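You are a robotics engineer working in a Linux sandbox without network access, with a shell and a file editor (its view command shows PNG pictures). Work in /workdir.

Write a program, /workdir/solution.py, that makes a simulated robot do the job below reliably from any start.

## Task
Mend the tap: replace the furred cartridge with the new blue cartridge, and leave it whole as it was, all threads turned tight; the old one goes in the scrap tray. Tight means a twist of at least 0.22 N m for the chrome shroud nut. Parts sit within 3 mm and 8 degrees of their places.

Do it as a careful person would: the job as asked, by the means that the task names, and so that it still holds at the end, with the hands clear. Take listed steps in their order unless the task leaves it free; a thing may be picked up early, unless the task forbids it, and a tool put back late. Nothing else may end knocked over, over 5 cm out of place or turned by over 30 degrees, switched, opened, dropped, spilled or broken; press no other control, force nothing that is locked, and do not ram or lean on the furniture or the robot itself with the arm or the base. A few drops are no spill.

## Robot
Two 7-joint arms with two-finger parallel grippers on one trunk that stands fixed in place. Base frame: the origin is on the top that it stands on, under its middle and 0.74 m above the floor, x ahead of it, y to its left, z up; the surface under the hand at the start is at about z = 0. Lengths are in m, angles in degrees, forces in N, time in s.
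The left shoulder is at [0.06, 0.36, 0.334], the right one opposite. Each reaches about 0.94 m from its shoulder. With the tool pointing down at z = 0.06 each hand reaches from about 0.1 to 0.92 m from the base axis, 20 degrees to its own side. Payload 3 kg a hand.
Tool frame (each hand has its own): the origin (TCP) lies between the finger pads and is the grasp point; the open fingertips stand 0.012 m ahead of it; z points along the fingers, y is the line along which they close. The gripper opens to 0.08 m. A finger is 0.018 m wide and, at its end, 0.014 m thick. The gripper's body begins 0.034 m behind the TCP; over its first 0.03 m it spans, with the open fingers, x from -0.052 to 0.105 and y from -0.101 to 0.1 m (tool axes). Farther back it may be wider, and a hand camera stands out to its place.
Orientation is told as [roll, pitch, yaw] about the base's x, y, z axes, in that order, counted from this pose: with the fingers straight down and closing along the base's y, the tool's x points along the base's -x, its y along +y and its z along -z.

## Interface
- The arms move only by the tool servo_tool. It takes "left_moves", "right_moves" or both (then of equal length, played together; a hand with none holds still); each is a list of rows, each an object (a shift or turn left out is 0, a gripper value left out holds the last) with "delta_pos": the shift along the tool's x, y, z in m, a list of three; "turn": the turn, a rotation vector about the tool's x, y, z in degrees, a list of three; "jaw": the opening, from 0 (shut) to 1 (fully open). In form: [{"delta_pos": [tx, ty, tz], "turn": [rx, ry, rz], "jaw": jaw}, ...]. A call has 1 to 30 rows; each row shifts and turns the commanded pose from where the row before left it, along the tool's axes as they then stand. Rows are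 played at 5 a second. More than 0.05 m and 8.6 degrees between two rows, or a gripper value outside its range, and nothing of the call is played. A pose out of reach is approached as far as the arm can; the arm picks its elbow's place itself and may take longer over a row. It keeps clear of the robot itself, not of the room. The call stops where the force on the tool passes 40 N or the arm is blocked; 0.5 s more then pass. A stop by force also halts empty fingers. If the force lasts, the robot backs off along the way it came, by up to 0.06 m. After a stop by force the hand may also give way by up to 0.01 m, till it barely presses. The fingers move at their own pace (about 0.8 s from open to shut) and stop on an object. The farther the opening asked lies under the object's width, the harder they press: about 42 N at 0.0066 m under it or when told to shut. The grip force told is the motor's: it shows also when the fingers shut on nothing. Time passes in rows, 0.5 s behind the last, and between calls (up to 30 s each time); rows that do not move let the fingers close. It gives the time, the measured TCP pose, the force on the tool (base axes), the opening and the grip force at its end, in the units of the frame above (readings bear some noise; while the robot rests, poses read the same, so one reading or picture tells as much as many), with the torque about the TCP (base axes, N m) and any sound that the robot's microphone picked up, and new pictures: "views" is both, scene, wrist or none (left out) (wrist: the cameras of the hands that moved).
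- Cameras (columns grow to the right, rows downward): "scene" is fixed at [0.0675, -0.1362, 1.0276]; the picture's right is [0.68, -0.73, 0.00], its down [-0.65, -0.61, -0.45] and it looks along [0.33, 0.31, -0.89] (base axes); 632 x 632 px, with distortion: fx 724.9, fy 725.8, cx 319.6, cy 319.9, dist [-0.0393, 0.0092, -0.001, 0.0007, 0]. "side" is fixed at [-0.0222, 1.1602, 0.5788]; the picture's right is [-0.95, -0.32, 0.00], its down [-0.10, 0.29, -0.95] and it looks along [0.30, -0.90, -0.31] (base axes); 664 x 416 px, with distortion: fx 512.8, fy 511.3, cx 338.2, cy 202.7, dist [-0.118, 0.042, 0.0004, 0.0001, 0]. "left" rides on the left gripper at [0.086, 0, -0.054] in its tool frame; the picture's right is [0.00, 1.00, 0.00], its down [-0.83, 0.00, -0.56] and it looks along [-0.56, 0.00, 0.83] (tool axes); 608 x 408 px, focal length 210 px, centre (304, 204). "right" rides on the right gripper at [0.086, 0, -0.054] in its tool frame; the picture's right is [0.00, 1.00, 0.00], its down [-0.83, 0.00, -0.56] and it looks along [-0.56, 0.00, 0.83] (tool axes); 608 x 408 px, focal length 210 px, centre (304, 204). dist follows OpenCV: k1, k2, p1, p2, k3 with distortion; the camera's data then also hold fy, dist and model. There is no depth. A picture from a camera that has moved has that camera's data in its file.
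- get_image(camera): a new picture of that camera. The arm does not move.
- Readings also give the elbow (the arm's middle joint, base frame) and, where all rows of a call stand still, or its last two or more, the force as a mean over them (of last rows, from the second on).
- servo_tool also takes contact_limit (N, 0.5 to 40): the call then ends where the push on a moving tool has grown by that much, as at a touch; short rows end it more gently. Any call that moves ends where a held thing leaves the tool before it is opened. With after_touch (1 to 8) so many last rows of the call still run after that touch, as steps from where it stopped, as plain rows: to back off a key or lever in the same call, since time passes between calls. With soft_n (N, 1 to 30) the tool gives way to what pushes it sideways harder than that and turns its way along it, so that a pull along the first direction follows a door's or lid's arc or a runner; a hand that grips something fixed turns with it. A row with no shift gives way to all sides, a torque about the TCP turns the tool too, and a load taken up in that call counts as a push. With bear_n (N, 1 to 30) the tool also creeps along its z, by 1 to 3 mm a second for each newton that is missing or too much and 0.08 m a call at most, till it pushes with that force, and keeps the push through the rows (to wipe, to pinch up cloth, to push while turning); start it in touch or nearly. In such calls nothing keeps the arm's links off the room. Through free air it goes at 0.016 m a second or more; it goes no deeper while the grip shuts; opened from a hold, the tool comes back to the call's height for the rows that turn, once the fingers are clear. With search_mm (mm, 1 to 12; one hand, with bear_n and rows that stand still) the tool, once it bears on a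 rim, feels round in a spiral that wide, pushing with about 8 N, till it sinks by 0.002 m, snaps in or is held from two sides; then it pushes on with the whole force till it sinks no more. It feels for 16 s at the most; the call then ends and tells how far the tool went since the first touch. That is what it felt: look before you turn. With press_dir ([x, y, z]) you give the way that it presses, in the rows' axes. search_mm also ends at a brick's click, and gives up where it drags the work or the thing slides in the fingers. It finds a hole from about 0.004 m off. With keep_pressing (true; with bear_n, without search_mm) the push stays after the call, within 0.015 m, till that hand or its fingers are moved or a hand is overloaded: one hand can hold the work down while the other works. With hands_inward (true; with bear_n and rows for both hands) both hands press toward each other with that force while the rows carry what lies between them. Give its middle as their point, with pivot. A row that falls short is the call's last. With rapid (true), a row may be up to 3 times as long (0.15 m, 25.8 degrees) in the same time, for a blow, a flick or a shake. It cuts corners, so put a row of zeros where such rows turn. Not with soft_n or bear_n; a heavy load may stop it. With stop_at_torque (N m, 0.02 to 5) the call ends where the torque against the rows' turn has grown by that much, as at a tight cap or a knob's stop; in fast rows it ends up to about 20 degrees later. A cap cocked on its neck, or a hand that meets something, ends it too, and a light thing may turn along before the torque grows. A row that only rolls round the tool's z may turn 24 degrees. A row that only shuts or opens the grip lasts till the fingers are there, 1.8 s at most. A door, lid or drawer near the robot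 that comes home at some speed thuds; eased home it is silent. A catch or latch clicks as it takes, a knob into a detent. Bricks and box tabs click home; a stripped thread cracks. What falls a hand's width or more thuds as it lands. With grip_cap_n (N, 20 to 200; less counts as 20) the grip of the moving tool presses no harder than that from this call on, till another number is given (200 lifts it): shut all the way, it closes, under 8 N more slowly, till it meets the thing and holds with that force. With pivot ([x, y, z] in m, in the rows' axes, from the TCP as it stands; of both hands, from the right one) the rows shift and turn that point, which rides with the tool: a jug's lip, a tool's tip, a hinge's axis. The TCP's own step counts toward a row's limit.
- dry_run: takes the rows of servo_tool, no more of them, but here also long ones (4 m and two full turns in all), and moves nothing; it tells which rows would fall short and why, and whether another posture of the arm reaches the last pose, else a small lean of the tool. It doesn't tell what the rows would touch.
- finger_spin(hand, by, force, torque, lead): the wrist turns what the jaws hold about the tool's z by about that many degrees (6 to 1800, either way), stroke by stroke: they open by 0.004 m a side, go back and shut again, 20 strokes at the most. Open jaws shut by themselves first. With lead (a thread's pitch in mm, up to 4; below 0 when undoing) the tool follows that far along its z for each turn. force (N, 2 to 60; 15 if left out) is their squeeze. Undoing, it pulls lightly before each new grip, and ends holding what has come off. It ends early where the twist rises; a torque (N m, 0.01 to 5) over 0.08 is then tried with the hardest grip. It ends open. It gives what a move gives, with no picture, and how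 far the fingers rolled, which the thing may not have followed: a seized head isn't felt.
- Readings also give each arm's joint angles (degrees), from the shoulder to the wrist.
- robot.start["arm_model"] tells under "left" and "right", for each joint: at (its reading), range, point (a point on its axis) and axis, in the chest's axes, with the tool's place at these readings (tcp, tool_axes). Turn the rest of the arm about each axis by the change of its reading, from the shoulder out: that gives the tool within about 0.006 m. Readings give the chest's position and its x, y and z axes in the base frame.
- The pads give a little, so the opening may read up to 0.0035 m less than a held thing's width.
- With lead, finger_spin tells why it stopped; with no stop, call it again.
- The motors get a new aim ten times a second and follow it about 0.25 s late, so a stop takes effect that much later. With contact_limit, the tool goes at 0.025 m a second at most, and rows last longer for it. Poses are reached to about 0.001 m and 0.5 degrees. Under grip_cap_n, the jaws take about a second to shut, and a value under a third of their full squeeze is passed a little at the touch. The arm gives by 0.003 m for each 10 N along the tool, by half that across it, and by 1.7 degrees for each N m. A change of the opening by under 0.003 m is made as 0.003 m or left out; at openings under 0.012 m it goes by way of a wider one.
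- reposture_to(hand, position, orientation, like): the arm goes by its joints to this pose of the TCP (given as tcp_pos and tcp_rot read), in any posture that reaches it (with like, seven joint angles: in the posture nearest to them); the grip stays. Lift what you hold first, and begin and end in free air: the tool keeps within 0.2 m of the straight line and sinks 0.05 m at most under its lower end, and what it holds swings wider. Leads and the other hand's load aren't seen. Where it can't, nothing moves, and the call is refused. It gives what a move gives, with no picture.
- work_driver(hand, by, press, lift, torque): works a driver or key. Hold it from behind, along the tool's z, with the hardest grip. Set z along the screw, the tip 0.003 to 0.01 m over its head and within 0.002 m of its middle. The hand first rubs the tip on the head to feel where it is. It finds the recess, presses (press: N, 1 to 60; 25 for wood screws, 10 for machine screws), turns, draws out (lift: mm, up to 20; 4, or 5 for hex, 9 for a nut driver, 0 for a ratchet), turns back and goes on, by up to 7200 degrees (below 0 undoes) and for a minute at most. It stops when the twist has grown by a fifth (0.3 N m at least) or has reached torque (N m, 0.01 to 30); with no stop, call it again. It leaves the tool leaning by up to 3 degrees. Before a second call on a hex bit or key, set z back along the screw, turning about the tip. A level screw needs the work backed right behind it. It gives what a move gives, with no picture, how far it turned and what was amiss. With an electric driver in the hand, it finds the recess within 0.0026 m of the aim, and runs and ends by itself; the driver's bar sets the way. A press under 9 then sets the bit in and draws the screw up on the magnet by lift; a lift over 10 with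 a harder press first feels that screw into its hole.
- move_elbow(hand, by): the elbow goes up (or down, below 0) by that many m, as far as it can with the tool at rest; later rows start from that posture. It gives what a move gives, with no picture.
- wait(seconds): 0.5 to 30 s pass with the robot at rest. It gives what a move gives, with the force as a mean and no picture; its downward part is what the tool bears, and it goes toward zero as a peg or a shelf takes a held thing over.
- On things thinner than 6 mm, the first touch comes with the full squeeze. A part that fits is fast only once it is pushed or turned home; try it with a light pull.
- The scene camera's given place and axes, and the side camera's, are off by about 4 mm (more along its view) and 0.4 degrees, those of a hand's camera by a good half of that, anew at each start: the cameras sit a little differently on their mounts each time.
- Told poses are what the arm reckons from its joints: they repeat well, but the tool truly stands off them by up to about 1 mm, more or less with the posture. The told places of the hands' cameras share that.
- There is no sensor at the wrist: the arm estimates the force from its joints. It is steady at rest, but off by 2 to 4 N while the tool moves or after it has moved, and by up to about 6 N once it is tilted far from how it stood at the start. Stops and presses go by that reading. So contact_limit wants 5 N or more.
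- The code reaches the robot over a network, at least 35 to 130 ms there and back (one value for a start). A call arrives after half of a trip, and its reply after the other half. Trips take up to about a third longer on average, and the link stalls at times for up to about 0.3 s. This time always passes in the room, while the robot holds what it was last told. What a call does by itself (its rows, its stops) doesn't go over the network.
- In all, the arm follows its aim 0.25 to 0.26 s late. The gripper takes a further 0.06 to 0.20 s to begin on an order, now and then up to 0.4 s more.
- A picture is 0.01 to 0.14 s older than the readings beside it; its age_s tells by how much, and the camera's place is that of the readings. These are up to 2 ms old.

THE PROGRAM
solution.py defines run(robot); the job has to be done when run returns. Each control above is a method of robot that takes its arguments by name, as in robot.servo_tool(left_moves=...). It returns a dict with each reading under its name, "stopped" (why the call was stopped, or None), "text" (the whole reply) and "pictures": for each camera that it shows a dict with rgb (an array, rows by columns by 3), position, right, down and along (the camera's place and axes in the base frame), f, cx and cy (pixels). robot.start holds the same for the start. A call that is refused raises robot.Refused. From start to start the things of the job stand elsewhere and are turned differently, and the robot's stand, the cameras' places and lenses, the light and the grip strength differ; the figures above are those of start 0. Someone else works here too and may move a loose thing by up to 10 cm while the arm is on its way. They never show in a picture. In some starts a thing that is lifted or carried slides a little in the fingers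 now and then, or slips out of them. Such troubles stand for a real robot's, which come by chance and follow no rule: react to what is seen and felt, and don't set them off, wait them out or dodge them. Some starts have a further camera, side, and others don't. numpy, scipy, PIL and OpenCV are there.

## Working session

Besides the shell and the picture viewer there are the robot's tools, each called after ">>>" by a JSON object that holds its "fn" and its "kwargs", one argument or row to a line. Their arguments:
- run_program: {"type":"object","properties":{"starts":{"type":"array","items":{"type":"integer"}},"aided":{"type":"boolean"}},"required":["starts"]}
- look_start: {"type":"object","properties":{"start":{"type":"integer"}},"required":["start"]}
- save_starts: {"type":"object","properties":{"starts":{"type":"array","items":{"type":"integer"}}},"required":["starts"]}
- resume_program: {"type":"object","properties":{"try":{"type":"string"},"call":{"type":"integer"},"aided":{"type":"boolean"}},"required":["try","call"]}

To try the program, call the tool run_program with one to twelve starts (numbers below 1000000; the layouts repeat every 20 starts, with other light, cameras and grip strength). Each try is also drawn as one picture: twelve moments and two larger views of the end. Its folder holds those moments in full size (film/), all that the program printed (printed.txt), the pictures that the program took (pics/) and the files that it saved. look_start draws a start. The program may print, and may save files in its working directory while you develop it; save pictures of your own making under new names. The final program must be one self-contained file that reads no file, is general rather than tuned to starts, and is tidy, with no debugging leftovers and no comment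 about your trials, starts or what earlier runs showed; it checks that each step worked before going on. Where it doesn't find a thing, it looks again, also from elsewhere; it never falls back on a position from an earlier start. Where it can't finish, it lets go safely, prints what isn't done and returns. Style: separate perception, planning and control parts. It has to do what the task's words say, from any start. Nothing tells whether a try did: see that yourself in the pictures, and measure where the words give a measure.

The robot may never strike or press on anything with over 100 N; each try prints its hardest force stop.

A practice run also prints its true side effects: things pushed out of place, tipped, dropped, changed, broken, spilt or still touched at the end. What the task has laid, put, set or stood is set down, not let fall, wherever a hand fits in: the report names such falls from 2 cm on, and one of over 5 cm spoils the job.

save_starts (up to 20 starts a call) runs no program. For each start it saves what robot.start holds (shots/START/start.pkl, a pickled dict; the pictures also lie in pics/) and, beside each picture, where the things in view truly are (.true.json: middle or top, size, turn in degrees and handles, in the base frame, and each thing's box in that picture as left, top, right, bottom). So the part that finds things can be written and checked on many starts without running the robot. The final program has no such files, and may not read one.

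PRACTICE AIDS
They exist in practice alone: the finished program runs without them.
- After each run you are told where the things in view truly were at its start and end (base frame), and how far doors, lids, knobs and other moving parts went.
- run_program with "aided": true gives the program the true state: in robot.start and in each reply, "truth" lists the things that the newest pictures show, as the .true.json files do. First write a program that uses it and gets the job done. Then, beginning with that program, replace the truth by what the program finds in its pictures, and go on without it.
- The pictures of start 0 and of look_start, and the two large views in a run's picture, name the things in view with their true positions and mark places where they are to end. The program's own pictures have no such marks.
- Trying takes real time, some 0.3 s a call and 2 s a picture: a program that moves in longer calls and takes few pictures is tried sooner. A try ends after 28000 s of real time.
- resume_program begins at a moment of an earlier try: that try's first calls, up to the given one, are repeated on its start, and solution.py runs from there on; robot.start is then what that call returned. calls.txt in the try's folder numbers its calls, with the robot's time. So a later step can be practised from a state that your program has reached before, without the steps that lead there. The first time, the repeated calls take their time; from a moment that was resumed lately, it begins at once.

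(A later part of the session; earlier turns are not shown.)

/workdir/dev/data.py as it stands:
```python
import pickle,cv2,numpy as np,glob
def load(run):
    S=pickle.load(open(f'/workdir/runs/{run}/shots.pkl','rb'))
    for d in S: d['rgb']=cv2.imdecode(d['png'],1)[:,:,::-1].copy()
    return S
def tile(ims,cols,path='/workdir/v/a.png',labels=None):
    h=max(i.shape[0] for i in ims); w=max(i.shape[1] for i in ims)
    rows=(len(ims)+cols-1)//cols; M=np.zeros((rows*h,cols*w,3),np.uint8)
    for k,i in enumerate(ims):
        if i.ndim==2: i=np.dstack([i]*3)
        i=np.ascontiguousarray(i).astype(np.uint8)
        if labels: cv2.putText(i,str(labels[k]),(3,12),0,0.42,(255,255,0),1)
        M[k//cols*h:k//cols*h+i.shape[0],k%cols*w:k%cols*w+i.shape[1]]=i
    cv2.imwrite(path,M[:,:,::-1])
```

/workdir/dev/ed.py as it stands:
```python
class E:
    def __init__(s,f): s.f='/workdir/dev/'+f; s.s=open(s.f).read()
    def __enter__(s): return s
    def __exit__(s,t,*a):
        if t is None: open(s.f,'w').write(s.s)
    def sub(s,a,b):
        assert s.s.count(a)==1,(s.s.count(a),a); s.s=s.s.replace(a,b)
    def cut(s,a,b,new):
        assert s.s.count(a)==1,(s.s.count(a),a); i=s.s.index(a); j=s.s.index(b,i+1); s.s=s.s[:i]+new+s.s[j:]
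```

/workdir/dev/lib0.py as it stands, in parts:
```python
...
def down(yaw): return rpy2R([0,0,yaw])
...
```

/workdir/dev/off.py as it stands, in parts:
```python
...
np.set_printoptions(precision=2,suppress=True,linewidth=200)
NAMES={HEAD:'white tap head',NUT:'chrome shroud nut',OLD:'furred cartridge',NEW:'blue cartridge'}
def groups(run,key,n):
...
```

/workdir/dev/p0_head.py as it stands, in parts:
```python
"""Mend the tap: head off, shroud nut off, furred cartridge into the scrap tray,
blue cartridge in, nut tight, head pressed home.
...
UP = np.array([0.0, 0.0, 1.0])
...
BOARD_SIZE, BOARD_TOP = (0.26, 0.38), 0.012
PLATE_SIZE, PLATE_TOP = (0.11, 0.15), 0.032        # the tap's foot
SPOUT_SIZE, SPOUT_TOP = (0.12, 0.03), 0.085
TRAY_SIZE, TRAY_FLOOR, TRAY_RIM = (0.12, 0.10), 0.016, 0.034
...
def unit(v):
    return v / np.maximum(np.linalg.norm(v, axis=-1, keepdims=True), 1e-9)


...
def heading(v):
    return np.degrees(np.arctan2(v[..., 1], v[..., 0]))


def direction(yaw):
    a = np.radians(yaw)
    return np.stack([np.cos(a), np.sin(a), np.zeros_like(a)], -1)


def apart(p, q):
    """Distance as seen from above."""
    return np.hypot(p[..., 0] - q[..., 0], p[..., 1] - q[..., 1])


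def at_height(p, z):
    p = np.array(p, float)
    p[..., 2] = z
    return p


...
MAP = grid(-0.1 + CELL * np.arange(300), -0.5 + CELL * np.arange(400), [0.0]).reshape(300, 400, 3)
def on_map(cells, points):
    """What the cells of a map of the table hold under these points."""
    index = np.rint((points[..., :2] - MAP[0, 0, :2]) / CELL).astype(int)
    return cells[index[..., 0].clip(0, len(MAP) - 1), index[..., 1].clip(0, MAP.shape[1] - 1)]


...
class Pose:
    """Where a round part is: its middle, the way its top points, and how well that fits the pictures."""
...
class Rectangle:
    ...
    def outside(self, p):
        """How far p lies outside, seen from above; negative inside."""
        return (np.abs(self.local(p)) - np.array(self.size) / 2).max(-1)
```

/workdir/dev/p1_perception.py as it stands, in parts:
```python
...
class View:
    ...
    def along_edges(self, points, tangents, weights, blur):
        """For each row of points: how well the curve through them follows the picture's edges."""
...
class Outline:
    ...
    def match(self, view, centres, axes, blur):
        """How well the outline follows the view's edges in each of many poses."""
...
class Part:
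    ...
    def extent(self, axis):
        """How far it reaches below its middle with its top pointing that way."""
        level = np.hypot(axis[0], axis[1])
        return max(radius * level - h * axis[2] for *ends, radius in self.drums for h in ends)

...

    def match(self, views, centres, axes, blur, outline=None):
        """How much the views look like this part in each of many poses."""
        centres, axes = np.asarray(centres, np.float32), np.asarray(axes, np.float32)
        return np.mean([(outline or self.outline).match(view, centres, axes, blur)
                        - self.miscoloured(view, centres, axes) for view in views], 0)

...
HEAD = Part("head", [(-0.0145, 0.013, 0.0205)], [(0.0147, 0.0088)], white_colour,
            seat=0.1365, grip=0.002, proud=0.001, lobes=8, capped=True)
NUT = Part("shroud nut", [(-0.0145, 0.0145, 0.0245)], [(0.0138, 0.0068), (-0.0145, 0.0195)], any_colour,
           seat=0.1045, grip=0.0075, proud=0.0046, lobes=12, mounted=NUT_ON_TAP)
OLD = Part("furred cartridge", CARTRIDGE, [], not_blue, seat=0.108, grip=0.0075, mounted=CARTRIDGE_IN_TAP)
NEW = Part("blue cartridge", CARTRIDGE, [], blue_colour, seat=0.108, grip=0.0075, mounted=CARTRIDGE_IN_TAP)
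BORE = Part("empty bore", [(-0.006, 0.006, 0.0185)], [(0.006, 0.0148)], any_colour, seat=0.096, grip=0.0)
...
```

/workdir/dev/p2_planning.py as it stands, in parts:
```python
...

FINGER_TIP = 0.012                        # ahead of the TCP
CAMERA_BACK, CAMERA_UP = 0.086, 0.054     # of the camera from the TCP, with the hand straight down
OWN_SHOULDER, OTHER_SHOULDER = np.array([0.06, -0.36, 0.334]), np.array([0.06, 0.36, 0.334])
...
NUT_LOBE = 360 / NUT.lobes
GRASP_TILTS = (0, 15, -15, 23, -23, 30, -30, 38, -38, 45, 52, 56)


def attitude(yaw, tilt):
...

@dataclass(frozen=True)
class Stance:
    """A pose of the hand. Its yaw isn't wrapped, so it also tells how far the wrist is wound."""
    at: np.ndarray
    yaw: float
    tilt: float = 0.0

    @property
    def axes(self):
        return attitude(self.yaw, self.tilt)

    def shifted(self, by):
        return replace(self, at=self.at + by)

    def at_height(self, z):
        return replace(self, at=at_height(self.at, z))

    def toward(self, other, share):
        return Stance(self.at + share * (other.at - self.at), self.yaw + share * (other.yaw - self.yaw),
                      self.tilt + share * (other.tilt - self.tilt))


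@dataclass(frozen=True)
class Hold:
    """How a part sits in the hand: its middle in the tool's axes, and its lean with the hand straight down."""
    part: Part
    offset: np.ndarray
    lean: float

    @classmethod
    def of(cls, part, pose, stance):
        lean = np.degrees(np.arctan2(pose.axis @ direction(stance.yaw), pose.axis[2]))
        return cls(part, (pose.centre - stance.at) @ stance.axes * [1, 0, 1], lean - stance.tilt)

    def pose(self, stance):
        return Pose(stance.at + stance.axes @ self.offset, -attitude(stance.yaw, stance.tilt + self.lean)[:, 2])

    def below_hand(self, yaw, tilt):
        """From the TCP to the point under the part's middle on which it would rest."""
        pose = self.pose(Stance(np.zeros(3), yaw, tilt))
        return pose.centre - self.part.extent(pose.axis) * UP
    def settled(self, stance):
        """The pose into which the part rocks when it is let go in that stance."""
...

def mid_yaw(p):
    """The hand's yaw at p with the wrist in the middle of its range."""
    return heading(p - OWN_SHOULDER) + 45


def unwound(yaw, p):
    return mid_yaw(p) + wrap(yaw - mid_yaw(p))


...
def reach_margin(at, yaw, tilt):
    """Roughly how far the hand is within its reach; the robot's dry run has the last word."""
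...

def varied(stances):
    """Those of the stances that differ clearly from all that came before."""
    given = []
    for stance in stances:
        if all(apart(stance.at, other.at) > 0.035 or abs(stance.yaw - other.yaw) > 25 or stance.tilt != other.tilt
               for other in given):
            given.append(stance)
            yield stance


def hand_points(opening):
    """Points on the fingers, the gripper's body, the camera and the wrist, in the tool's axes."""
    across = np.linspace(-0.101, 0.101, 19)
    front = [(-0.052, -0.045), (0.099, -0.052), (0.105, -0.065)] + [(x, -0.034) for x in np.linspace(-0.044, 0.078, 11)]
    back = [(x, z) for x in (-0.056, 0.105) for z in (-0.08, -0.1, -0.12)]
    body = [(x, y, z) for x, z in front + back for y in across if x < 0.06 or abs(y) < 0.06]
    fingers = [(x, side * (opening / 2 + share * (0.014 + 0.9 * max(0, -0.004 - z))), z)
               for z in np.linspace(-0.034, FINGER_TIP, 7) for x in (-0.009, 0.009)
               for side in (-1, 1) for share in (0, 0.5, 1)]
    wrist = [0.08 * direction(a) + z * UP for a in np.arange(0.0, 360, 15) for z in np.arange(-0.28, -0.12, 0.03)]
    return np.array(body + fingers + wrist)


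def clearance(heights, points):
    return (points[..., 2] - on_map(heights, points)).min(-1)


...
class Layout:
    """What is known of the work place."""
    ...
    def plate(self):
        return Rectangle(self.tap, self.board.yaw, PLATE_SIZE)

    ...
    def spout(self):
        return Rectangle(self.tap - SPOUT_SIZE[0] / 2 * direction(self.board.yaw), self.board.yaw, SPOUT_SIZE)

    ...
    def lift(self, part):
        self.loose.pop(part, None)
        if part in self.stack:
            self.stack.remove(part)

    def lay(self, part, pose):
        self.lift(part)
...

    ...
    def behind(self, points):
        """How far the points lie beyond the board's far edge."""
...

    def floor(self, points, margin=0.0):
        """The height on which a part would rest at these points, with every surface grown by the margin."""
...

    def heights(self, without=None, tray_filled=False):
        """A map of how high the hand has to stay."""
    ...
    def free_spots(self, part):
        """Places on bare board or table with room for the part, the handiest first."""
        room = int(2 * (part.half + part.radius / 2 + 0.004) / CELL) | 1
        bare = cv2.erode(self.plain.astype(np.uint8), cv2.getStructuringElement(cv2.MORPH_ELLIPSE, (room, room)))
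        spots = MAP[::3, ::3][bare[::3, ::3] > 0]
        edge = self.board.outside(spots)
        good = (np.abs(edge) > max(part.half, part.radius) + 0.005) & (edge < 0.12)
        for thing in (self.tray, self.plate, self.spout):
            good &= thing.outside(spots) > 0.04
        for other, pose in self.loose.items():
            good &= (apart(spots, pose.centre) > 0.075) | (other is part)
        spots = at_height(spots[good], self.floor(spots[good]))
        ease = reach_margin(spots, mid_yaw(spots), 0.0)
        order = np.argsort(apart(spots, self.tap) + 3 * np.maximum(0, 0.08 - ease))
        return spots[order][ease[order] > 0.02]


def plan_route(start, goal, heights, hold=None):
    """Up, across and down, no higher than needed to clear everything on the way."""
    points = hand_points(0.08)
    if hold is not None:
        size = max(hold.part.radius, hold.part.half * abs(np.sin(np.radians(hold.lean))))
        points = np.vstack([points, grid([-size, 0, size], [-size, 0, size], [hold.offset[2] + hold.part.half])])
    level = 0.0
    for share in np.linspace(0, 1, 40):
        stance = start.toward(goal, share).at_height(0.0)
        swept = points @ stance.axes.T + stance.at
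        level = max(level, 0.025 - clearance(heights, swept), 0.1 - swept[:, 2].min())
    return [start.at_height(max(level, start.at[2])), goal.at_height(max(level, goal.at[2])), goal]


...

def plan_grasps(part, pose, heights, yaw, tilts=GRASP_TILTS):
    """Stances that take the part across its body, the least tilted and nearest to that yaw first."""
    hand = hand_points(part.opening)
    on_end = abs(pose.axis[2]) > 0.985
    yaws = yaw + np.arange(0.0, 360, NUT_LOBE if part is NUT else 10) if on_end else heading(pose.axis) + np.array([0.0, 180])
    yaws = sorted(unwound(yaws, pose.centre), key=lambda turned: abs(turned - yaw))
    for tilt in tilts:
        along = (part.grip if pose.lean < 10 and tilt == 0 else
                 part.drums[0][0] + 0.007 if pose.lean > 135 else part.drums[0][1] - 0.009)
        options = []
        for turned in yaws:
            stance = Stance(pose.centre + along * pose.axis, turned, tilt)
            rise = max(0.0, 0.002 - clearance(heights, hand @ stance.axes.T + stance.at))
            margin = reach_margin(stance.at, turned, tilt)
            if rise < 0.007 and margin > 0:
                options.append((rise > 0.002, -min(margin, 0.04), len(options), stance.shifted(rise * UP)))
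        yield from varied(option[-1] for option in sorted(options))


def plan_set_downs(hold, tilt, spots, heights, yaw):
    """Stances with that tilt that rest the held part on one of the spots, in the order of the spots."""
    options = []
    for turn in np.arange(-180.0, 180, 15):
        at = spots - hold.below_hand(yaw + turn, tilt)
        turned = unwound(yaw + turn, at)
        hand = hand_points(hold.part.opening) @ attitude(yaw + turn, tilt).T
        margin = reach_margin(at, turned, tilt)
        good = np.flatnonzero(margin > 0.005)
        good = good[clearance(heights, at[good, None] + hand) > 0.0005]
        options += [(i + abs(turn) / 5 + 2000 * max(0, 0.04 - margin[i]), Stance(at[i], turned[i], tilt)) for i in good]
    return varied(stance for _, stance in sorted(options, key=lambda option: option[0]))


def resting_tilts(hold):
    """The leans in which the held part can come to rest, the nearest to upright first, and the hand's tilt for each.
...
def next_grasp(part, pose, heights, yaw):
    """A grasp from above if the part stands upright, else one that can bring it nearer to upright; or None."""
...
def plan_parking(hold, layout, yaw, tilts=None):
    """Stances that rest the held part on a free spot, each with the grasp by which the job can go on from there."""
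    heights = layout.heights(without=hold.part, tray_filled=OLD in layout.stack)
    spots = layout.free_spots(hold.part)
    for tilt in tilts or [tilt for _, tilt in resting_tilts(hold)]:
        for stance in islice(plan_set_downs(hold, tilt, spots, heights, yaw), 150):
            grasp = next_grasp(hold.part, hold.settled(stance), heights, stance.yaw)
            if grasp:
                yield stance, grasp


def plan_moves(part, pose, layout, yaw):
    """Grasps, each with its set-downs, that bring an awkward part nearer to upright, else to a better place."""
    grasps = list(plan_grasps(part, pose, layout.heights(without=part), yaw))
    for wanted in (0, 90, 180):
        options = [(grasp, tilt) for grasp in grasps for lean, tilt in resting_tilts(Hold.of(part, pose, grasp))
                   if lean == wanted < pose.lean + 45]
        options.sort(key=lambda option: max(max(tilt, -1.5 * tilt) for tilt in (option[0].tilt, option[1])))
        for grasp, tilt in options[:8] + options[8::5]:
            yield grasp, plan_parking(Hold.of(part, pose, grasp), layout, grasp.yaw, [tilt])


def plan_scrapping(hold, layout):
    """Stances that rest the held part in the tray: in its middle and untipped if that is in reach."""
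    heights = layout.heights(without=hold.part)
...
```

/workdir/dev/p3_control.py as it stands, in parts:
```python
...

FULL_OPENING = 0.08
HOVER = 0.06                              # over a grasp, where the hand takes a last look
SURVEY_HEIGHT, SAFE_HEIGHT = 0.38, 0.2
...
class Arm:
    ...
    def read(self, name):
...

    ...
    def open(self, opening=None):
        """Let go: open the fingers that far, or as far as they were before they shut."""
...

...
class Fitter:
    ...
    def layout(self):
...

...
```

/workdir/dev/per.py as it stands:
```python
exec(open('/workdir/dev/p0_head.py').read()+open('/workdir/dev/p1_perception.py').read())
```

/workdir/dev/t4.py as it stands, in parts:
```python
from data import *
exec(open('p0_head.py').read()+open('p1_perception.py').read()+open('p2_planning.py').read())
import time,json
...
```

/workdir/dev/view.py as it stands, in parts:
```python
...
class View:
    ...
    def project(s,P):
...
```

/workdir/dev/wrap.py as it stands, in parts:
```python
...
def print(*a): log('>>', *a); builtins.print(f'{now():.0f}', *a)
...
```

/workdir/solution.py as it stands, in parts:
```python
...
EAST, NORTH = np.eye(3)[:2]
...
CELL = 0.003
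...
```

```bash
cd /workdir/dev; cat > u9.py <<'EOF'
from off import *
import sys,json,collections
from multiprocessing import Pool
def synth(s):
    T={}
    for f in glob.glob(f'/workdir/shots/{s}/pics/*.true.json'):
        d=json.load(open(f)); d=d if isinstance(d,list) else d.get('things',d)
        for x in d: T[x['name']]=x
    tap=at_height(np.array(T['white tap head']['centre']),0); board=Rectangle(tap+[-0.03,0.095,0],0.0,BOARD_SIZE)
    x=T.get('scrap tray'); tray=Rectangle(at_height(np.array(x['centre']),0),x['yaw'],TRAY_SIZE) if x else Rectangle(tap+[0.03,0.205,0],90.,TRAY_SIZE)
    L=Layout(board,tray,tap,None,[BORE,OLD,NUT,HEAD])
    cloth=Rectangle(tap+[0.03,-0.265,0],0.,(0.17,0.22))
    L.plain=(tray.outside(MAP)>0)&(L.plate.outside(MAP)>0)&(L.spout.outside(MAP)>0)&(cloth.outside(MAP)>0)&(L.behind(MAP)<0.01)&(MAP[...,0]>0.05)
    L.plain&=(apart(MAP,OTHER_SHOULDER)>0.08)&(apart(MAP,OWN_SHOULDER)>0.08)
    c=np.array(T['blue cartridge']['centre']); L.lay(NEW,Pose(at_height(c,L.floor(c)+0.03)))
    for part in (HEAD,NUT):
        L.lift(part); h=Hold.of(part,Pose(np.zeros(3)),Stance(part.grip*UP,0.))
        st,_=next(plan_parking(h,L,mid_yaw(tap))); L.lay(part,h.settled(st))
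    L.lift(OLD); L.loose[OLD]=Pose(at_height(tray.centre,0.046))
    return L
def solve(L,part,pose):
    s=''
    for step in range(5):
        L.lay(part,pose)
        if pose.lean<10 and next_grasp(part,pose,L.heights(without=part),mid_yaw(pose.centre)): return s or '-'
        m=next(((g,x[0]) for g,P in plan_moves(part,pose,L,mid_yaw(pose.centre)) for x in islice(P,1)),None)
        if m is None: return s+f'FAIL{((pose.centre-L.tap)[:2]*1000).round()}h{heading(pose.axis):.0f}'
        sk=abs(pose.axis@m[0].axes[:,1])
        pose=Hold.of(part,pose,m[0]).settled(m[1]); s+=f'({m[0].tilt:.0f},{m[1].tilt:.0f}{"s"*int(sk>0.1)})'
    return s+'FAILloop'
CASES={'NEW90':(NEW,90,0.035,0),'NEW0m':(NEW,0,0.1,0),'NUT0m':(NUT,0,0.1,0),'HEAD0m':(HEAD,0,0.1,0),'NUT90':(NUT,90,0.035,0),'NUT180':(NUT,180,0.035,0),'NEW90r':(NEW,90,0.05,1),'NUT90r':(NUT,90,0.06,1),'NUT0r':(NUT,0,0.06,1),'NUT180r':(NUT,180,0.06,1)}
def job(s):
    L=synth(s); rng=np.random.default_rng(s); out={}
    for name in sys.argv[2:] or CASES:
        part,lean,r,route=CASES[name]; home=L.loose[part]; plain=L.plain.copy(); out[name]=[]
        for k in range(int(sys.argv[1])):
            while True:
                p=at_height(home.centre,0); p=p+route*rng.uniform()*(L.tap-p)+r*np.sqrt(rng.uniform())*direction(rng.uniform(0,360))
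                m=part.radius+0.003
                if abs(L.plate.outside(p))>m and L.tray.outside(p)>m and (L.spout.outside(p)>m or route) and apart(p,L.tap)>0.03+m and on_map(L.plain,p)|(L.plate.outside(p)<0) and all(apart(p,q.centre)>m+0.03 for o,q in L.loose.items() if o is not part): break
            ax=Rotation.from_euler('yz',[lean,rng.uniform(0,360)],degrees=True).apply(UP)
            t0=time.process_time(); x=solve(L,part,Pose(at_height(p,L.floor(p)+part.extent(ax)),ax)); out[name].append((s,x,time.process_time()-t0))
            L.lay(part,home); L.plain=plain.copy()
    return out,[(p.name[:4],((q.centre-L.tap)[:2]*1000).round().tolist()) for p,q in L.loose.items() if p in (HEAD,NUT)]
if __name__=='__main__':
    R=Pool(2).map(job,range(20))
    print(collections.Counter(str(r[1]) for r in R).most_common(6))
    for name in R[0][0]:
        X=[x for r in R for x in r[0][name]]; F=[x for x in X if 'FAIL' in x[1]]
        print(name,'fail',len(F),'of',len(X),'moves',sorted(collections.Counter(x[1].count('(') for x in X if x not in F).items()),'skew',sum('s' in x[1] for x in X),'cpu max',round(max(x[2] for x in X)),' '.join(f'{x[0]}:{x[1]}'.replace('FAIL','').replace(' ','') for x in F[:7]))
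EOF
export OMP_NUM_THREADS=1; time timeout 570 python3 u9.py 2
```

```text
[("[('head', [-188.0, -2.0]), ('shro', [-197.0, 106.0])]", 2), ("[('head', [-80.0, 124.0]), ('shro', [-197.0, -11.0])]", 2), ("[('head', [-80.0, 133.0]), ('shro', [-197.0, 106.0])]", 1), ("[('head', [-71.0, 133.0]), ('shro', [-125.0, 187.0])]", 1), ("[('head', [-188.0, -2.0]), ('shro', [-206.0, 124.0])]", 1), ("[('head', [-188.0, -2.0]), ('shro', [-80.0, 205.0])]", 1)]
NEW90 fail 17 of 40 moves [(1, 8), (2, 15)] skew 0 cpu max 1 2:[-141.53.]h33 2:[-138.99.]h20 3:[-174.197.]h58 4:[-105.122.]h29 5:[-185.137.]h103 9:[-167.64.]h-80 9:[-131.49.]h-29
NEW0m fail 0 of 40 moves [(0, 32), (1, 8)] skew 0 cpu max 0 
NUT0m fail 1 of 40 moves [(0, 29), (1, 9), (2, 1)] skew 0 cpu max 1 19:[-277.-30.]h0
HEAD0m fail 3 of 40 moves [(0, 21), (1, 16)] skew 0 cpu max 1 1:[-95.54.]h0 5:[-180.87.]h0 18:[-171.28.]h0
NUT90 fail 12 of 40 moves [(1, 18), (2, 9), (3, 1)] skew 0 cpu max 1 3:[-171.9.]h-54 4:[-230.146.]h-94 4:[-239.116.]h-65 5:[-51.222.]h-56 7:[-176.-11.]h-61 10:[-192.-45.]h138 10:[-187.-90.]h122
NUT180 fail 4 of 40 moves [(2, 27), (3, 9)] skew 0 cpu max 7 4:(0,0)(0,0)(0,0)(0,0)(0,0)loop 4:(0,0)(0,0)(0,0)(0,0)(0,0)loop 19:[-168.-2.]h-175 19:[-188.-16.]h51
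NEW90r fail 28 of 40 moves [(1, 3), (2, 9)] skew 0 cpu max 1 1:[-50.218.]h-61 1:[-52.256.]h135 2:[-121.62.]h161 3:[10.56.]h133 4:[-94.91.]h-30 4:[-96.83.]h-136 5:[-115.83.]h137
NUT90r fail 24 of 40 moves [(1, 13), (2, 3)] skew 0 cpu max 1 3:[-205.-8.]h-54 3:[-94.-23.]h-119 4:[-180.63.]h-138 5:[-37.109.]h-62 6:[-107.52.]h-4 7:[-120.32.]h14 8:[-187.-82.]h-123
NUT0r fail 14 of 40 moves [(0, 15), (1, 11)] skew 0 cpu max 0 0:[-127.26.]h0 1:[-163.29.]h0 3:[-106.-18.]h0 4:[-110.41.]h0 5:[-56.116.]h0 6:[-94.23.]h0 8:[-84.-55.]h0
NUT180r fail 9 of 40 moves [(2, 24), (3, 7)] skew 0 cpu max 2 3:[-95.-32.]h140 4:[-103.24.]h66 4:[-98.24.]h-133 10:[-98.-53.]h138 13:[-94.-33.]h168 15:[-103.-41.]h-173 16:[-88.-28.]h21
real	1m17.957s
user	2m20.474s
sys	0m9.491s
```

```bash
cd /workdir/dev; cp p1_perception.py /tmp/p1.bak; cp p2_planning.py /tmp/p2.bak; cp p3_control.py /tmp/p3.bak; cat > /tmp/e.py <<'EOF'
from ed import E
with E('p1_perception.py') as e:
    e.cut('''    @property
    def opening(self):''','''    def match(self, views''','''    def width(self, axis, across):
        """Its width in the direction across, with its top pointing along axis."""
        sine = np.clip(axis @ across, -1, 1)
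        return sum(self.extent([np.sqrt(1 - sine ** 2), 0, side * sine]) for side in (-1, 1))

''')
with E('p2_planning.py') as e:
    e.cut('''@dataclass(frozen=True)
class Hold:''','''def mid_yaw''','''@dataclass(frozen=True)
class Hold:
    """How a part sits in the hand: its middle and the way its top points, in the tool's axes."""
    part: Part
    offset: np.ndarray
    axis: np.ndarray

    @classmethod
    def of(cls, part, pose, stance):
        axis = pose.axis @ stance.axes
        square = abs(axis[1]) < 0.26        # so nearly across the pads that they pull it straight
        return cls(part, (pose.centre - stance.at) @ stance.axes * [1, 0, 1], unit(axis * [1, not square, 1]))

    @property
    def lean(self):
        """How far its top leans toward the hand's yaw, with the hand straight down."""
        return np.degrees(np.arctan2(-self.axis[0], -self.axis[2]))

    @property
    def width(self):
        return self.part.width(self.axis, NORTH)

    @property
    def opening(self):
        """The opening of the fingers that passes round it."""
        return min(self.width + 0.018, FULL_OPENING)

    def pose(self, stance):
        return Pose(stance.at + stance.axes @ self.offset, stance.axes @ self.axis)

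    def below_hand(self, yaw, tilt):
        """From the TCP to the point under the part's middle on which it would rest."""
        pose = self.pose(Stance(np.zeros(3), yaw, tilt))
        return pose.centre - self.part.extent(pose.axis) * UP

    def settled(self, stance):
        """The pose into which the part rocks when it is let go in that stance."""
        pose = self.pose(stance)
        level, rest = unit(at_height(pose.axis, 0.0)), np.radians(90 * round(pose.lean / 90))
        axis = np.sin(rest) * level + np.cos(rest) * UP
        before, after = self.part.extent(pose.axis), self.part.extent(axis)
        rolled = (rest - np.radians(pose.lean)) * (before + after) / 2
        return Pose(pose.centre + rolled * level + (after - before) * UP, axis)


''')
    e.sub('FINGER_TIP = 0.012 ','FULL_OPENING = 0.08\nFINGER_TIP = 0.012 ')
    e.sub('GRASP_TILTS = (0, 15, -15, 23, -23, 30, -30, 38, -38, 45, 52, 56)\n','GRASP_TILTS = (0, 15, -15, 23, -23, 30, -30, 38, -38, 45, 52, 56)\nSKEWS = (90, 20, -20, 70, -70, 35, -35, 55, -55)\n')
    e.cut('def plan_grasps(','def plan_set_downs','''def plan_grasps(part, pose, heights, yaw, tilts=GRASP_TILTS, skew=0):
    """Stances that take the part, the least tilted and nearest to that yaw first.

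    A part that lies is taken across its body, or that far askew to it.
    """
    if abs(pose.axis[2]) > 0.985:
        yaws = yaw + np.arange(0.0, 360, NUT_LOBE if part is NUT else 10)
    else:
        yaws = heading(pose.axis) + skew + np.array([0.0, 180])
    hand = hand_points(Hold.of(part, pose, Stance(pose.centre, yaws[0])).opening)
    yaws = sorted(unwound(yaws, pose.centre), key=lambda turned: abs(turned - yaw))
    low, high = part.drums[0][:2]
    for tilt in tilts:
        along = (0.0 if abs(skew) > 60 else (low + high) / 2 if skew else part.grip if pose.lean < 10 and tilt == 0 else
                 low + 0.007 if pose.lean > 135 else high - 0.009)
        options = []
        for turned in yaws:
            stance = Stance(pose.centre + along * pose.axis, turned, tilt)
            rise = max(0.0, 0.002 - clearance(heights, hand @ stance.axes.T + stance.at))
            margin = reach_margin(stance.at, turned, tilt)
            if rise < 0.007 and margin > 0:
                options.append((rise > 0.002, -min(margin, 0.04), len(options), stance.shifted(rise * UP)))
        yield from varied(option[-1] for option in sorted(options))


''')
    e.sub('hand_points(hold.part.opening)','hand_points(hold.opening)')
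    e.sub('''    grasps = list(plan_grasps(part, pose, layout.heights(without=part), yaw))
''','''    heights = layout.heights(without=part)
    grasps = list(plan_grasps(part, pose, heights, yaw))
''')
    e.sub('''layout, grasp.yaw, [tilt])
''','''layout, grasp.yaw, [tilt])
    for skew in SKEWS if abs(pose.axis[2]) < 0.5 else ():
        for grasp in islice(plan_grasps(part, pose, heights, yaw, skew=skew), 3):
            yield grasp, plan_parking(Hold.of(part, pose, grasp), layout, grasp.yaw, [grasp.tilt])
''')
    e.sub('size = max(hold.part.radius, hold.part.half * abs(np.sin(np.radians(hold.lean))))','size = max(hold.part.radius, hold.part.half * np.hypot(*hold.axis[:2]))')
EOF
PYTHONPATH=. python3 /tmp/e.py; export OMP_NUM_THREADS=1; time timeout 570 python3 u9.py 2 NEW90 NUT90 NEW90r NUT90r
```

```text
[("[('head', [-188.0, -2.0]), ('shro', [-197.0, 106.0])]", 2), ("[('head', [-80.0, 124.0]), ('shro', [-197.0, -11.0])]", 2), ("[('head', [-80.0, 133.0]), ('shro', [-197.0, 106.0])]", 1), ("[('head', [-71.0, 133.0]), ('shro', [-125.0, 187.0])]", 1), ("[('head', [-188.0, -2.0]), ('shro', [-206.0, 124.0])]", 1), ("[('head', [-188.0, -2.0]), ('shro', [-80.0, 205.0])]", 1)]
NEW90 fail 8 of 40 moves [(1, 8), (2, 24)] skew 10 cpu max 5 4:[-105.122.]h29 9:[-167.64.]h-80 9:[-131.49.]h-29 10:(15,15s)(0,0)(0,0)(0,0)(0,0)loop 10:[-118.139.]h-57 16:[-126.61.]h125 16:[-141.44.]h-53
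NUT90 fail 0 of 40 moves [(1, 21), (2, 18), (3, 1)] skew 9 cpu max 1 
NEW90r fail 25 of 40 moves [(1, 1), (2, 14)] skew 8 cpu max 5 1:[-9.115.]h-71 2:[-150.56.]h-39 2:[-117.49.]h-115 3:[-166.241.]h113 4:[-32.55.]h126 4:[-124.70.]h-22 5:[-109.54.]h22
NUT90r fail 10 of 40 moves [(1, 8), (2, 21), (3, 1)] skew 13 cpu max 1 0:[-101.46.]h82 4:[-116.57.]h138 10:[-91.-54.]h56 12:[-98.24.]h-79 15:[-102.27.]h89 16:[-88.-44.]h2 17:[-134.50.]h126
real	0m53.039s
user	1m41.926s
sys	0m2.252s
```

```bash
cd /workdir/dev; python3 - <<'EOF'
import cv2,json,numpy as np
ims=[]
for s,cam in ((0,'side'),(0,'scene'),(16,'scene')):
    im=cv2.imread(f'/workdir/shots/{s}/pics/000_{cam}.png'); d=json.load(open(f'/workdir/shots/{s}/pics/000_{cam}.true.json')); d=d if isinstance(d,list) else d['things']
    x=[x for x in d if x['name']=='pillar tap body'][0]; l,t,r,b=[int(v) for v in x['box']]; cx,cy=(l+r)//2,(t+b)//2
    h=70 if cam=='side' else 120
    ims.append(cv2.resize(im[max(0,cy-h):cy+h,max(0,cx-h):cx+h],(420,420),interpolation=cv2.INTER_CUBIC))
cv2.imwrite('/workdir/v/a.png',np.hstack(ims))
EOF
```

```text
Traceback (most recent call last):
  File "<stdin>", line 5, in <module>
IndexError: list index out of range
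```

View /workdir/v/a.png

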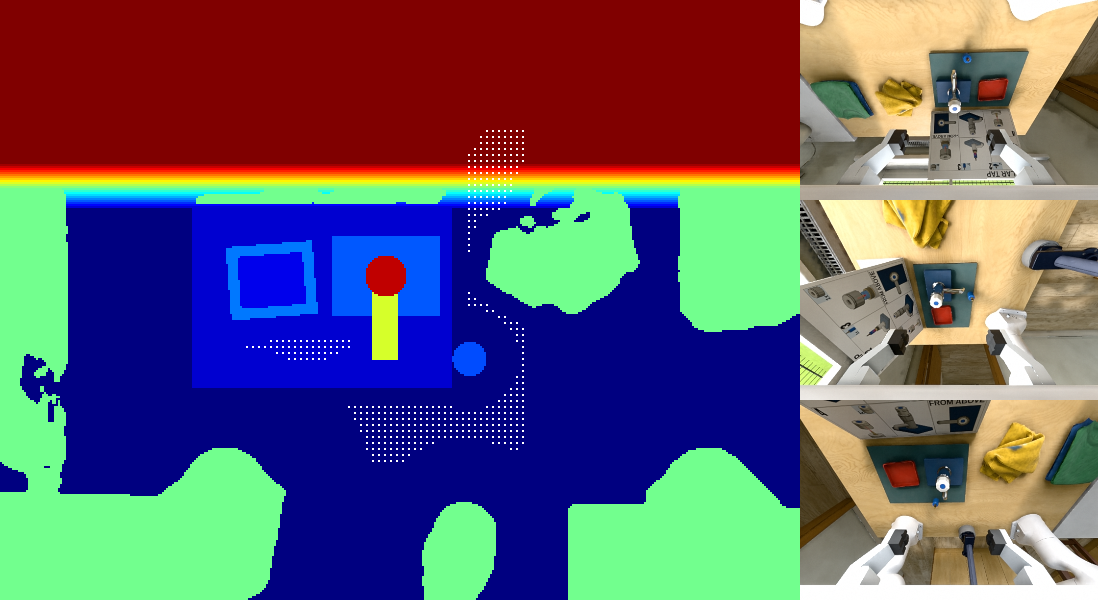

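```bash
cd /workdir/dev; python3 - <<'EOF' && echo ok
import cv2,json,numpy as np,glob
ims=[]
for f in sorted(glob.glob('/workdir/shots/*/pics/000_side.png'))[:3]:
    im=cv2.imread(f); d=json.load(open(f.replace('.png','.true.json'))); d=d if isinstance(d,list) else d['things']
    x=[x for x in d if x['name']=='white tap head']
    if not x: continue
    l,t,r,b=[int(v) for v in x[0]['box']]; cx,cy=(l+r)//2+10,(t+b)//2+25
    h=60
    ims.append(cv2.resize(im[max(0,cy-h):cy+h,max(0,cx-h):cx+h],(360,360),interpolation=cv2.INTER_CUBIC))
cv2.imwrite('/workdir/v/b.png',np.hstack(ims))
EOF
```

```text
ok
```

View /workdir/v/b.png

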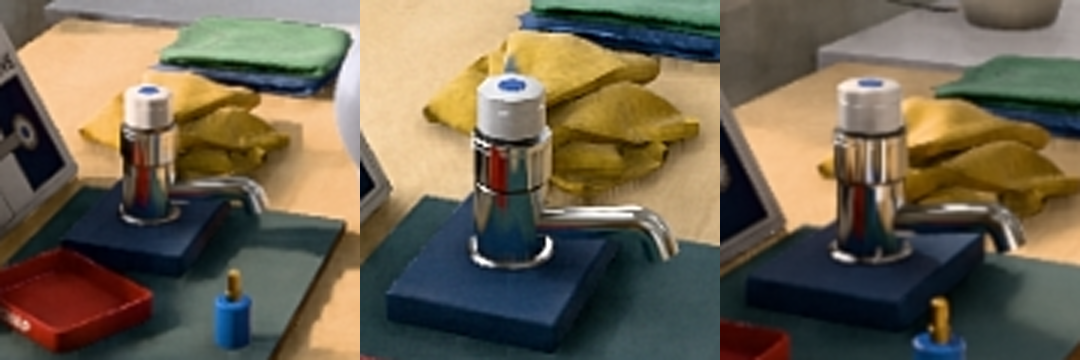

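```bash
cd /workdir/dev; cat > u10.py <<'EOF'
from off import *
ims=[]
for run in ('035_start16','035_start11'):
    S=load(run); D=[d for d in S if ('get_bearings' in d['tag'] and 'survey' not in d['tag']) or 'sight_tap' in d['tag']][:10]
    V=[View(d,S[-1]['mount']) for d in D]; x=[d['truth']['pillar tap body'] for d in S if 'pillar tap body' in d['truth']][0]
    u=-direction(x['yaw']+90.); tap=at_height(np.array(x['centre'])-0.0275*u,0)
    best=[]
    for r in np.arange(0.008,0.0141,0.001):
        s=np.arange(0.035,0.075,0.002); 
        for z0 in np.arange(0.045,0.08,0.001):
            for sl in (0,0.05,0.1,0.15,0.2):
                c=tap+s[:,None]*u+(z0+sl*(s[:,None]-0.055))*UP; t=unit(u+sl*UP); sc=0
                for v in V:
                    ac=unit(np.cross(t,v.place-c)); P=np.vstack([c+r*ac,c-r*ac])[None].astype(np.float32)
                    sc+=v.along_edges(P,t.astype(np.float32),1.0,0.7)[0]
                best.append((round(float(sc)/len(V),2),round(r,3),round(z0,3),sl))
    print(sorted(best)[::-1][:4]); _,r,z0,sl=max(best)
    for v in V[:4]:
        im=cv2.resize(v.rgb,None,fx=3,fy=3,interpolation=cv2.INTER_CUBIC).clip(0,255).astype(np.uint8)
        for s in np.arange(0.03,0.121,0.01):
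            q=v.project(tap+s*u+(z0+sl*(s-0.055))*UP)*3+1; cv2.circle(im,tuple(int(a) for a in q),2,(255,0,255),-1)
        q=(v.project(tap+0.07*u+0.06*UP)*3).astype(int); im=np.pad(im,((140,140),(140,140),(0,0))); ims.append(im[q[1]:q[1]+280,q[0]:q[0]+280])
tile([i for i in ims if i.size][:4],4,'/workdir/v/b.png')
EOF
python3 u10.py
```

```text
[(0.43, np.float64(0.01), np.float64(0.071), 0.15), (0.43, np.float64(0.01), np.float64(0.071), 0.1), (0.43, np.float64(0.01), np.float64(0.071), 0.05), (0.43, np.float64(0.01), np.float64(0.071), 0)]
[(0.45, np.float64(0.009), np.float64(0.068), 0.05), (0.45, np.float64(0.009), np.float64(0.068), 0), (0.44, np.float64(0.009), np.float64(0.072), 0.2), (0.44, np.float64(0.009), np.float64(0.071), 0.2)]
```

View /workdir/v/b.png

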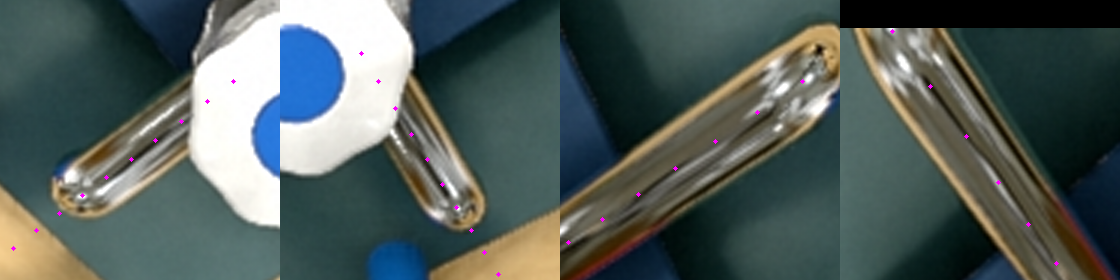

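```bash
cd /workdir/dev; sed -i 's/SPOUT_SIZE, SPOUT_TOP = (0.12, 0.03), 0.085/SPOUT_SIZE, SPOUT_TOP = (0.108, 0.02), 0.083/' p0_head.py
python3 - <<'EOF'
s=open('u9.py').read()
s=s.replace("""        if m is None: return s+f'FAIL{((pose.centre-L.tap)[:2]*1000).round()}h{heading(pose.axis):.0f}'""",
"""        if m is None: return s+f'FAIL{((pose.centre-L.tap)[:2]*1000).round()}h{heading(pose.axis):.0f}g{len(list(plan_moves(part,pose,L,mid_yaw(pose.centre))))}'""")
s=s.replace("if abs(L.plate.outside(p))>m and","if not -0.004<L.board.outside(p)<m and abs(L.plate.outside(p))>m and")
s=s.replace("F[:7]","F[:12]").replace("    print(collections.Counter(str(r[1]) for r in R).most_common(6))\n","")
open('u9.py','w').write(s)
EOF
export OMP_NUM_THREADS=1; time timeout 570 python3 u9.py 3 NEW90 NUT180 HEAD0m NEW90r NUT0r
```

```text
NEW90 fail 6 of 60 moves [(1, 10), (2, 44)] skew 16 cpu max 2 2:[-122.65.]h-114g2 10:[-118.139.]h-57g13 10:[-97.121.]h122g2 19:[-184.116.]h147g0 19:[-147.107.]h-86g12 19:[-183.95.]h166g2
NUT180 fail 6 of 60 moves [(2, 45), (3, 8), (4, 1)] skew 0 cpu max 6 4:(0,0)(0,0)(0,0)(0,0)(0,0)loop 4:(0,0)(0,0)(0,0)(0,0)(0,0)loop 4:(0,0)(0,0)(0,0)(0,0)(0,0)loop 10:(15,15)(0,0)(0,0)(-23,52)(-23,37)loop 11:(15,15)(0,0)(0,0)(45,-30)(-23,37)loop 11:(0,0)(0,0)(0,0)(45,-30)(-23,37)loop
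HEAD0m fail 5 of 60 moves [(0, 38), (1, 17)] skew 0 cpu max 0 7:[-84.44.]h0g0 11:[-88.-39.]h0g0 13:[-83.74.]h0g0 15:[-81.-55.]h0g0 19:[-100.-50.]h0g0
NEW90r fail 24 of 60 moves [(1, 2), (2, 34)] skew 22 cpu max 2 2:[-110.55.]h132g0 3:[10.56.]h133g0 4:[-77.45.]h121g0 4:[-76.21.]h23g0 5:[-90.55.]h80g0 6:[-76.47.]h143g0 7:[-33.103.]h159g0 9:[-81.78.]h3g2 9:[-86.55.]h-34g0 10:[-42.99.]h108g0 10:[-103.110.]h127g5 10:[-91.96.]h16g1
NUT0r fail 18 of 60 moves [(0, 17), (1, 24), (2, 1)] skew 0 cpu max 1 0:[-98.12.]h0g0 1:[-90.-14.]h0g0 1:[-90.59.]h0g0 1:[-84.-10.]h0g0 3:[-94.-23.]h0g0 6:[-94.22.]h0g0 8:[-83.-131.]h0g0 9:[-92.41.]h0g0 9:[-80.121.]h0g0 9:[-89.50.]h0g0 10:[-42.-131.]h0g0 10:[-41.-146.]h0g0
real	1m23.124s
user	2m40.083s
sys	0m4.774s
```

```bash
cd /workdir/dev; cat > u11.py <<'EOF'
from u9 import *
ims=[]
for s in (4,10,11,19):
    L=synth(s); part=NUT; L.lift(NUT); H=L.heights()
    im=cv2.applyColorMap(np.clip(H/0.15*255,0,255).astype(np.uint8),cv2.COLORMAP_JET)
    def dot(p,c):
        i,j=np.rint((p[:2]-MAP[0,0,:2])/CELL).astype(int); im[i-1:i+1,j-1:j+1]=c
    for p in L.free_spots(NUT): dot(p,(255,255,255))
    for p in MAP[50:200:6,30:330:6].reshape(-1,3):
        if on_map(H,p)>0.02: continue
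        n=sum(next_grasp(NUT,Pose(at_height(p,L.floor(p)+0.0245),direction(float(y))),H,mid_yaw(p)) is not None for y in range(0,360,30))
        if n: dot(p+[0.004,0.004,0],(0,min(255,60+n*25),0) if n>3 else (0,0,255))
    ims.append(cv2.resize(im[220:20:-1,340:20:-1,::-1],None,fx=1.7,fy=1.7,interpolation=cv2.INTER_NEAREST))
tile(ims,2,'/workdir/v/b.png')
EOF
time python3 u11.py
```

```text
real	2m41.591s
user	2m39.349s
sys	0m0.123s
```

View /workdir/v/b.png

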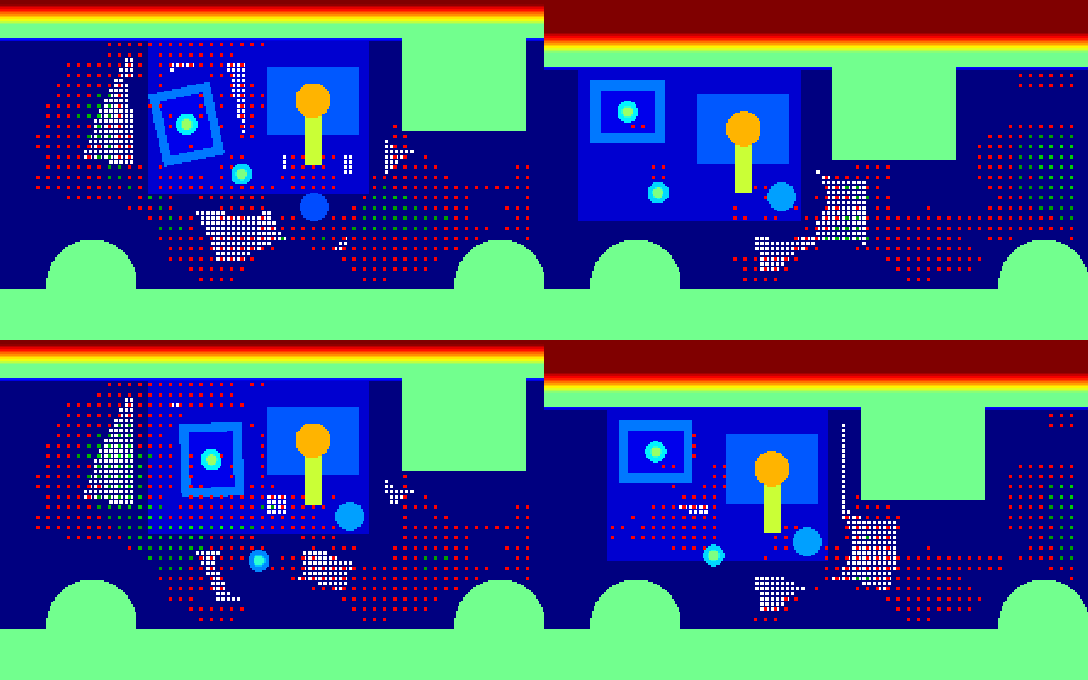

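```bash
cd /workdir/dev; cat > /tmp/e.py <<'EOF'
from ed import E
with E('p2_planning.py') as e:
    e.cut('def varied(','def hand_points','''def varied(stances):
    """Of stances that are much alike, only the first."""
    given = set()
    for stance in stances:
        kind = (stance.at[0] // 0.035, stance.at[1] // 0.035, stance.yaw // 25)
        if kind not in given:
            given.add(kind)
            yield stance


''')
    e.sub('& (edge < 0.12)','& (edge < 0.22) & (self.behind(spots) < 0)')
    e.sub('''        order = np.argsort(apart(spots, self.tap) + 3 * np.maximum(0, 0.08 - ease))
        return spots[order][ease[order] > 0.02]
''','''        return spots[np.argsort(apart(spots, self.tap) + 3 * np.maximum(0, 0.08 - ease))]
''')
    e.sub('in islice(plan_set_downs(hold, tilt, spots, heights, yaw), 150):','in plan_set_downs(hold, tilt, spots, heights, yaw):')
EOF
PYTHONPATH=. python3 /tmp/e.py; export OMP_NUM_THREADS=1; time timeout 570 python3 u9.py 3 NEW90 NUT180 NUT90 NEW90r
```

```text
NEW90 fail 3 of 60 moves [(1, 10), (2, 47)] skew 16 cpu max 4 2:[-122.65.]h-114g2 19:[-184.116.]h147g0 19:[-183.95.]h166g2
NUT180 fail 3 of 60 moves [(2, 41), (3, 14), (4, 2)] skew 0 cpu max 26 4:(0,0)(0,0)(0,0)(0,0)(0,0)loop 4:(0,0)(0,0)(0,0)(0,0)(0,0)loop 4:(0,0)(0,0)(0,0)(0,0)(0,0)loop
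NUT90 fail 0 of 60 moves [(1, 30), (2, 28), (3, 2)] skew 14 cpu max 1 
NEW90r fail 18 of 60 moves [(1, 4), (2, 38)] skew 22 cpu max 14 2:[-78.62.]h65g0 3:[10.56.]h133g0 4:[-67.112.]h-108g9 5:[-90.55.]h80g0 6:[-76.47.]h143g0 9:[-86.55.]h-34g0 10:[-127.141.]h-153g17 11:[-110.43.]h-109g0 11:[-75.65.]h12g0 13:[-32.39.]h151g0 13:[-81.37.]h109g0 14:[-25.50.]h61g0
real	3m2.686s
user	5m32.608s
sys	0m4.090s
```

```bash
cd /workdir/dev; cat > u12.py <<'EOF'
from u9 import *
L=synth(4); part=NUT
pose=Pose(L.loose[NUT].centre,-UP); L.lay(part,pose); H=L.heights(without=part); print(pose.centre)
G=list(plan_grasps(part,pose,H,mid_yaw(pose.centre))); print(collections.Counter(g.tilt for g in G))
sp=L.free_spots(part)
for t1 in (-38,-30,-23,38,45,52,56):
    g=Stance(pose.centre+0.0075*UP,90.,t1); h=Hold.of(part,pose,g)
    for lean,t in resting_tilts(h):
        if lean==90:
            S=list(plan_set_downs(h,t,sp,H,90.)); print(t1,round(t),len(S),sum(next_grasp(part,h.settled(s),H,s.yaw) is not None for s in S))
EOF
time python3 u12.py
```

```text
[0.19 0.06 0.01]
Counter({15: 4, 0: 3, -15: 3, 23: 3, 30: 2, -23: 1})
-38 37 338 0
-30 45 280 0
-23 52 189 0
38 -37 164 0
45 -30 276 1
52 -25 287 6
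56 -25 283 4
real	0m10.538s
user	0m10.515s
sys	0m0.089s
```

```bash
cd /workdir/dev; cat >> u12.py <<'EOF'
g=Stance(pose.centre+0.0075*UP,90.,-30); h=Hold.of(part,pose,g); print(h.lean,resting_tilts(h))
S=list(plan_set_downs(h,45,sp,H,90.))
for s in S[:280:35]:
    p=h.settled(s); print(s.at,round(s.yaw),p.centre,p.axis,[(round(g.yaw),g.tilt,round(float(reach_margin(g.at,g.yaw,g.tilt)),3),[(a,round(b)) for a,b in resting_tilts(Hold.of(part,p,g)) if a==0]) for g in plan_grasps(part,p,H,s.yaw) if g.tilt<0][:3])
EOF
sed -i 's/^for t1 in .*/for t1 in ():/' u12.py; python3 u12.py
```

```text
[0.19 0.06 0.01]
Counter({15: 4, 0: 3, -15: 3, 23: 3, 30: 2, -23: 1})
-150.0 [(90, 44.690697295545306), (180, -25.0)]
[ 0.28 -0.09  0.04] 210 [ 0.28 -0.09  0.04] [0.87 0.5  0.  ] []
[0.13 0.14 0.03] 45 [0.13 0.14 0.02] [-0.71 -0.71  0.  ] [(225, -30, 0.002, [])]
[ 0.24 -0.21  0.03] 105 [ 0.24 -0.21  0.02] [ 0.26 -0.97  0.  ] []
[0.29 0.37 0.03] -30 [0.29 0.37 0.02] [-0.87  0.5   0.  ] [(150, -15, 0.037, []), (150, -23, 0.039, []), (150, -30, 0.039, [])]
[ 0.17 -0.18  0.03] 45 [ 0.17 -0.18  0.02] [-0.71 -0.71  0.  ] [(225, -23, 0.008, []), (225, -30, 0.034, [])]
[ 0.21 -0.26  0.03] 75 [ 0.21 -0.26  0.02] [-0.26 -0.97  0.  ] []
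[ 0.13 -0.21  0.03] 15 [ 0.13 -0.21  0.02] [-0.97 -0.26  0.  ] [(195, -38, 0.002, [])]
[ 0.18 -0.29  0.03] -15 [ 0.18 -0.29  0.02] [-0.97  0.26  0.  ] []
```

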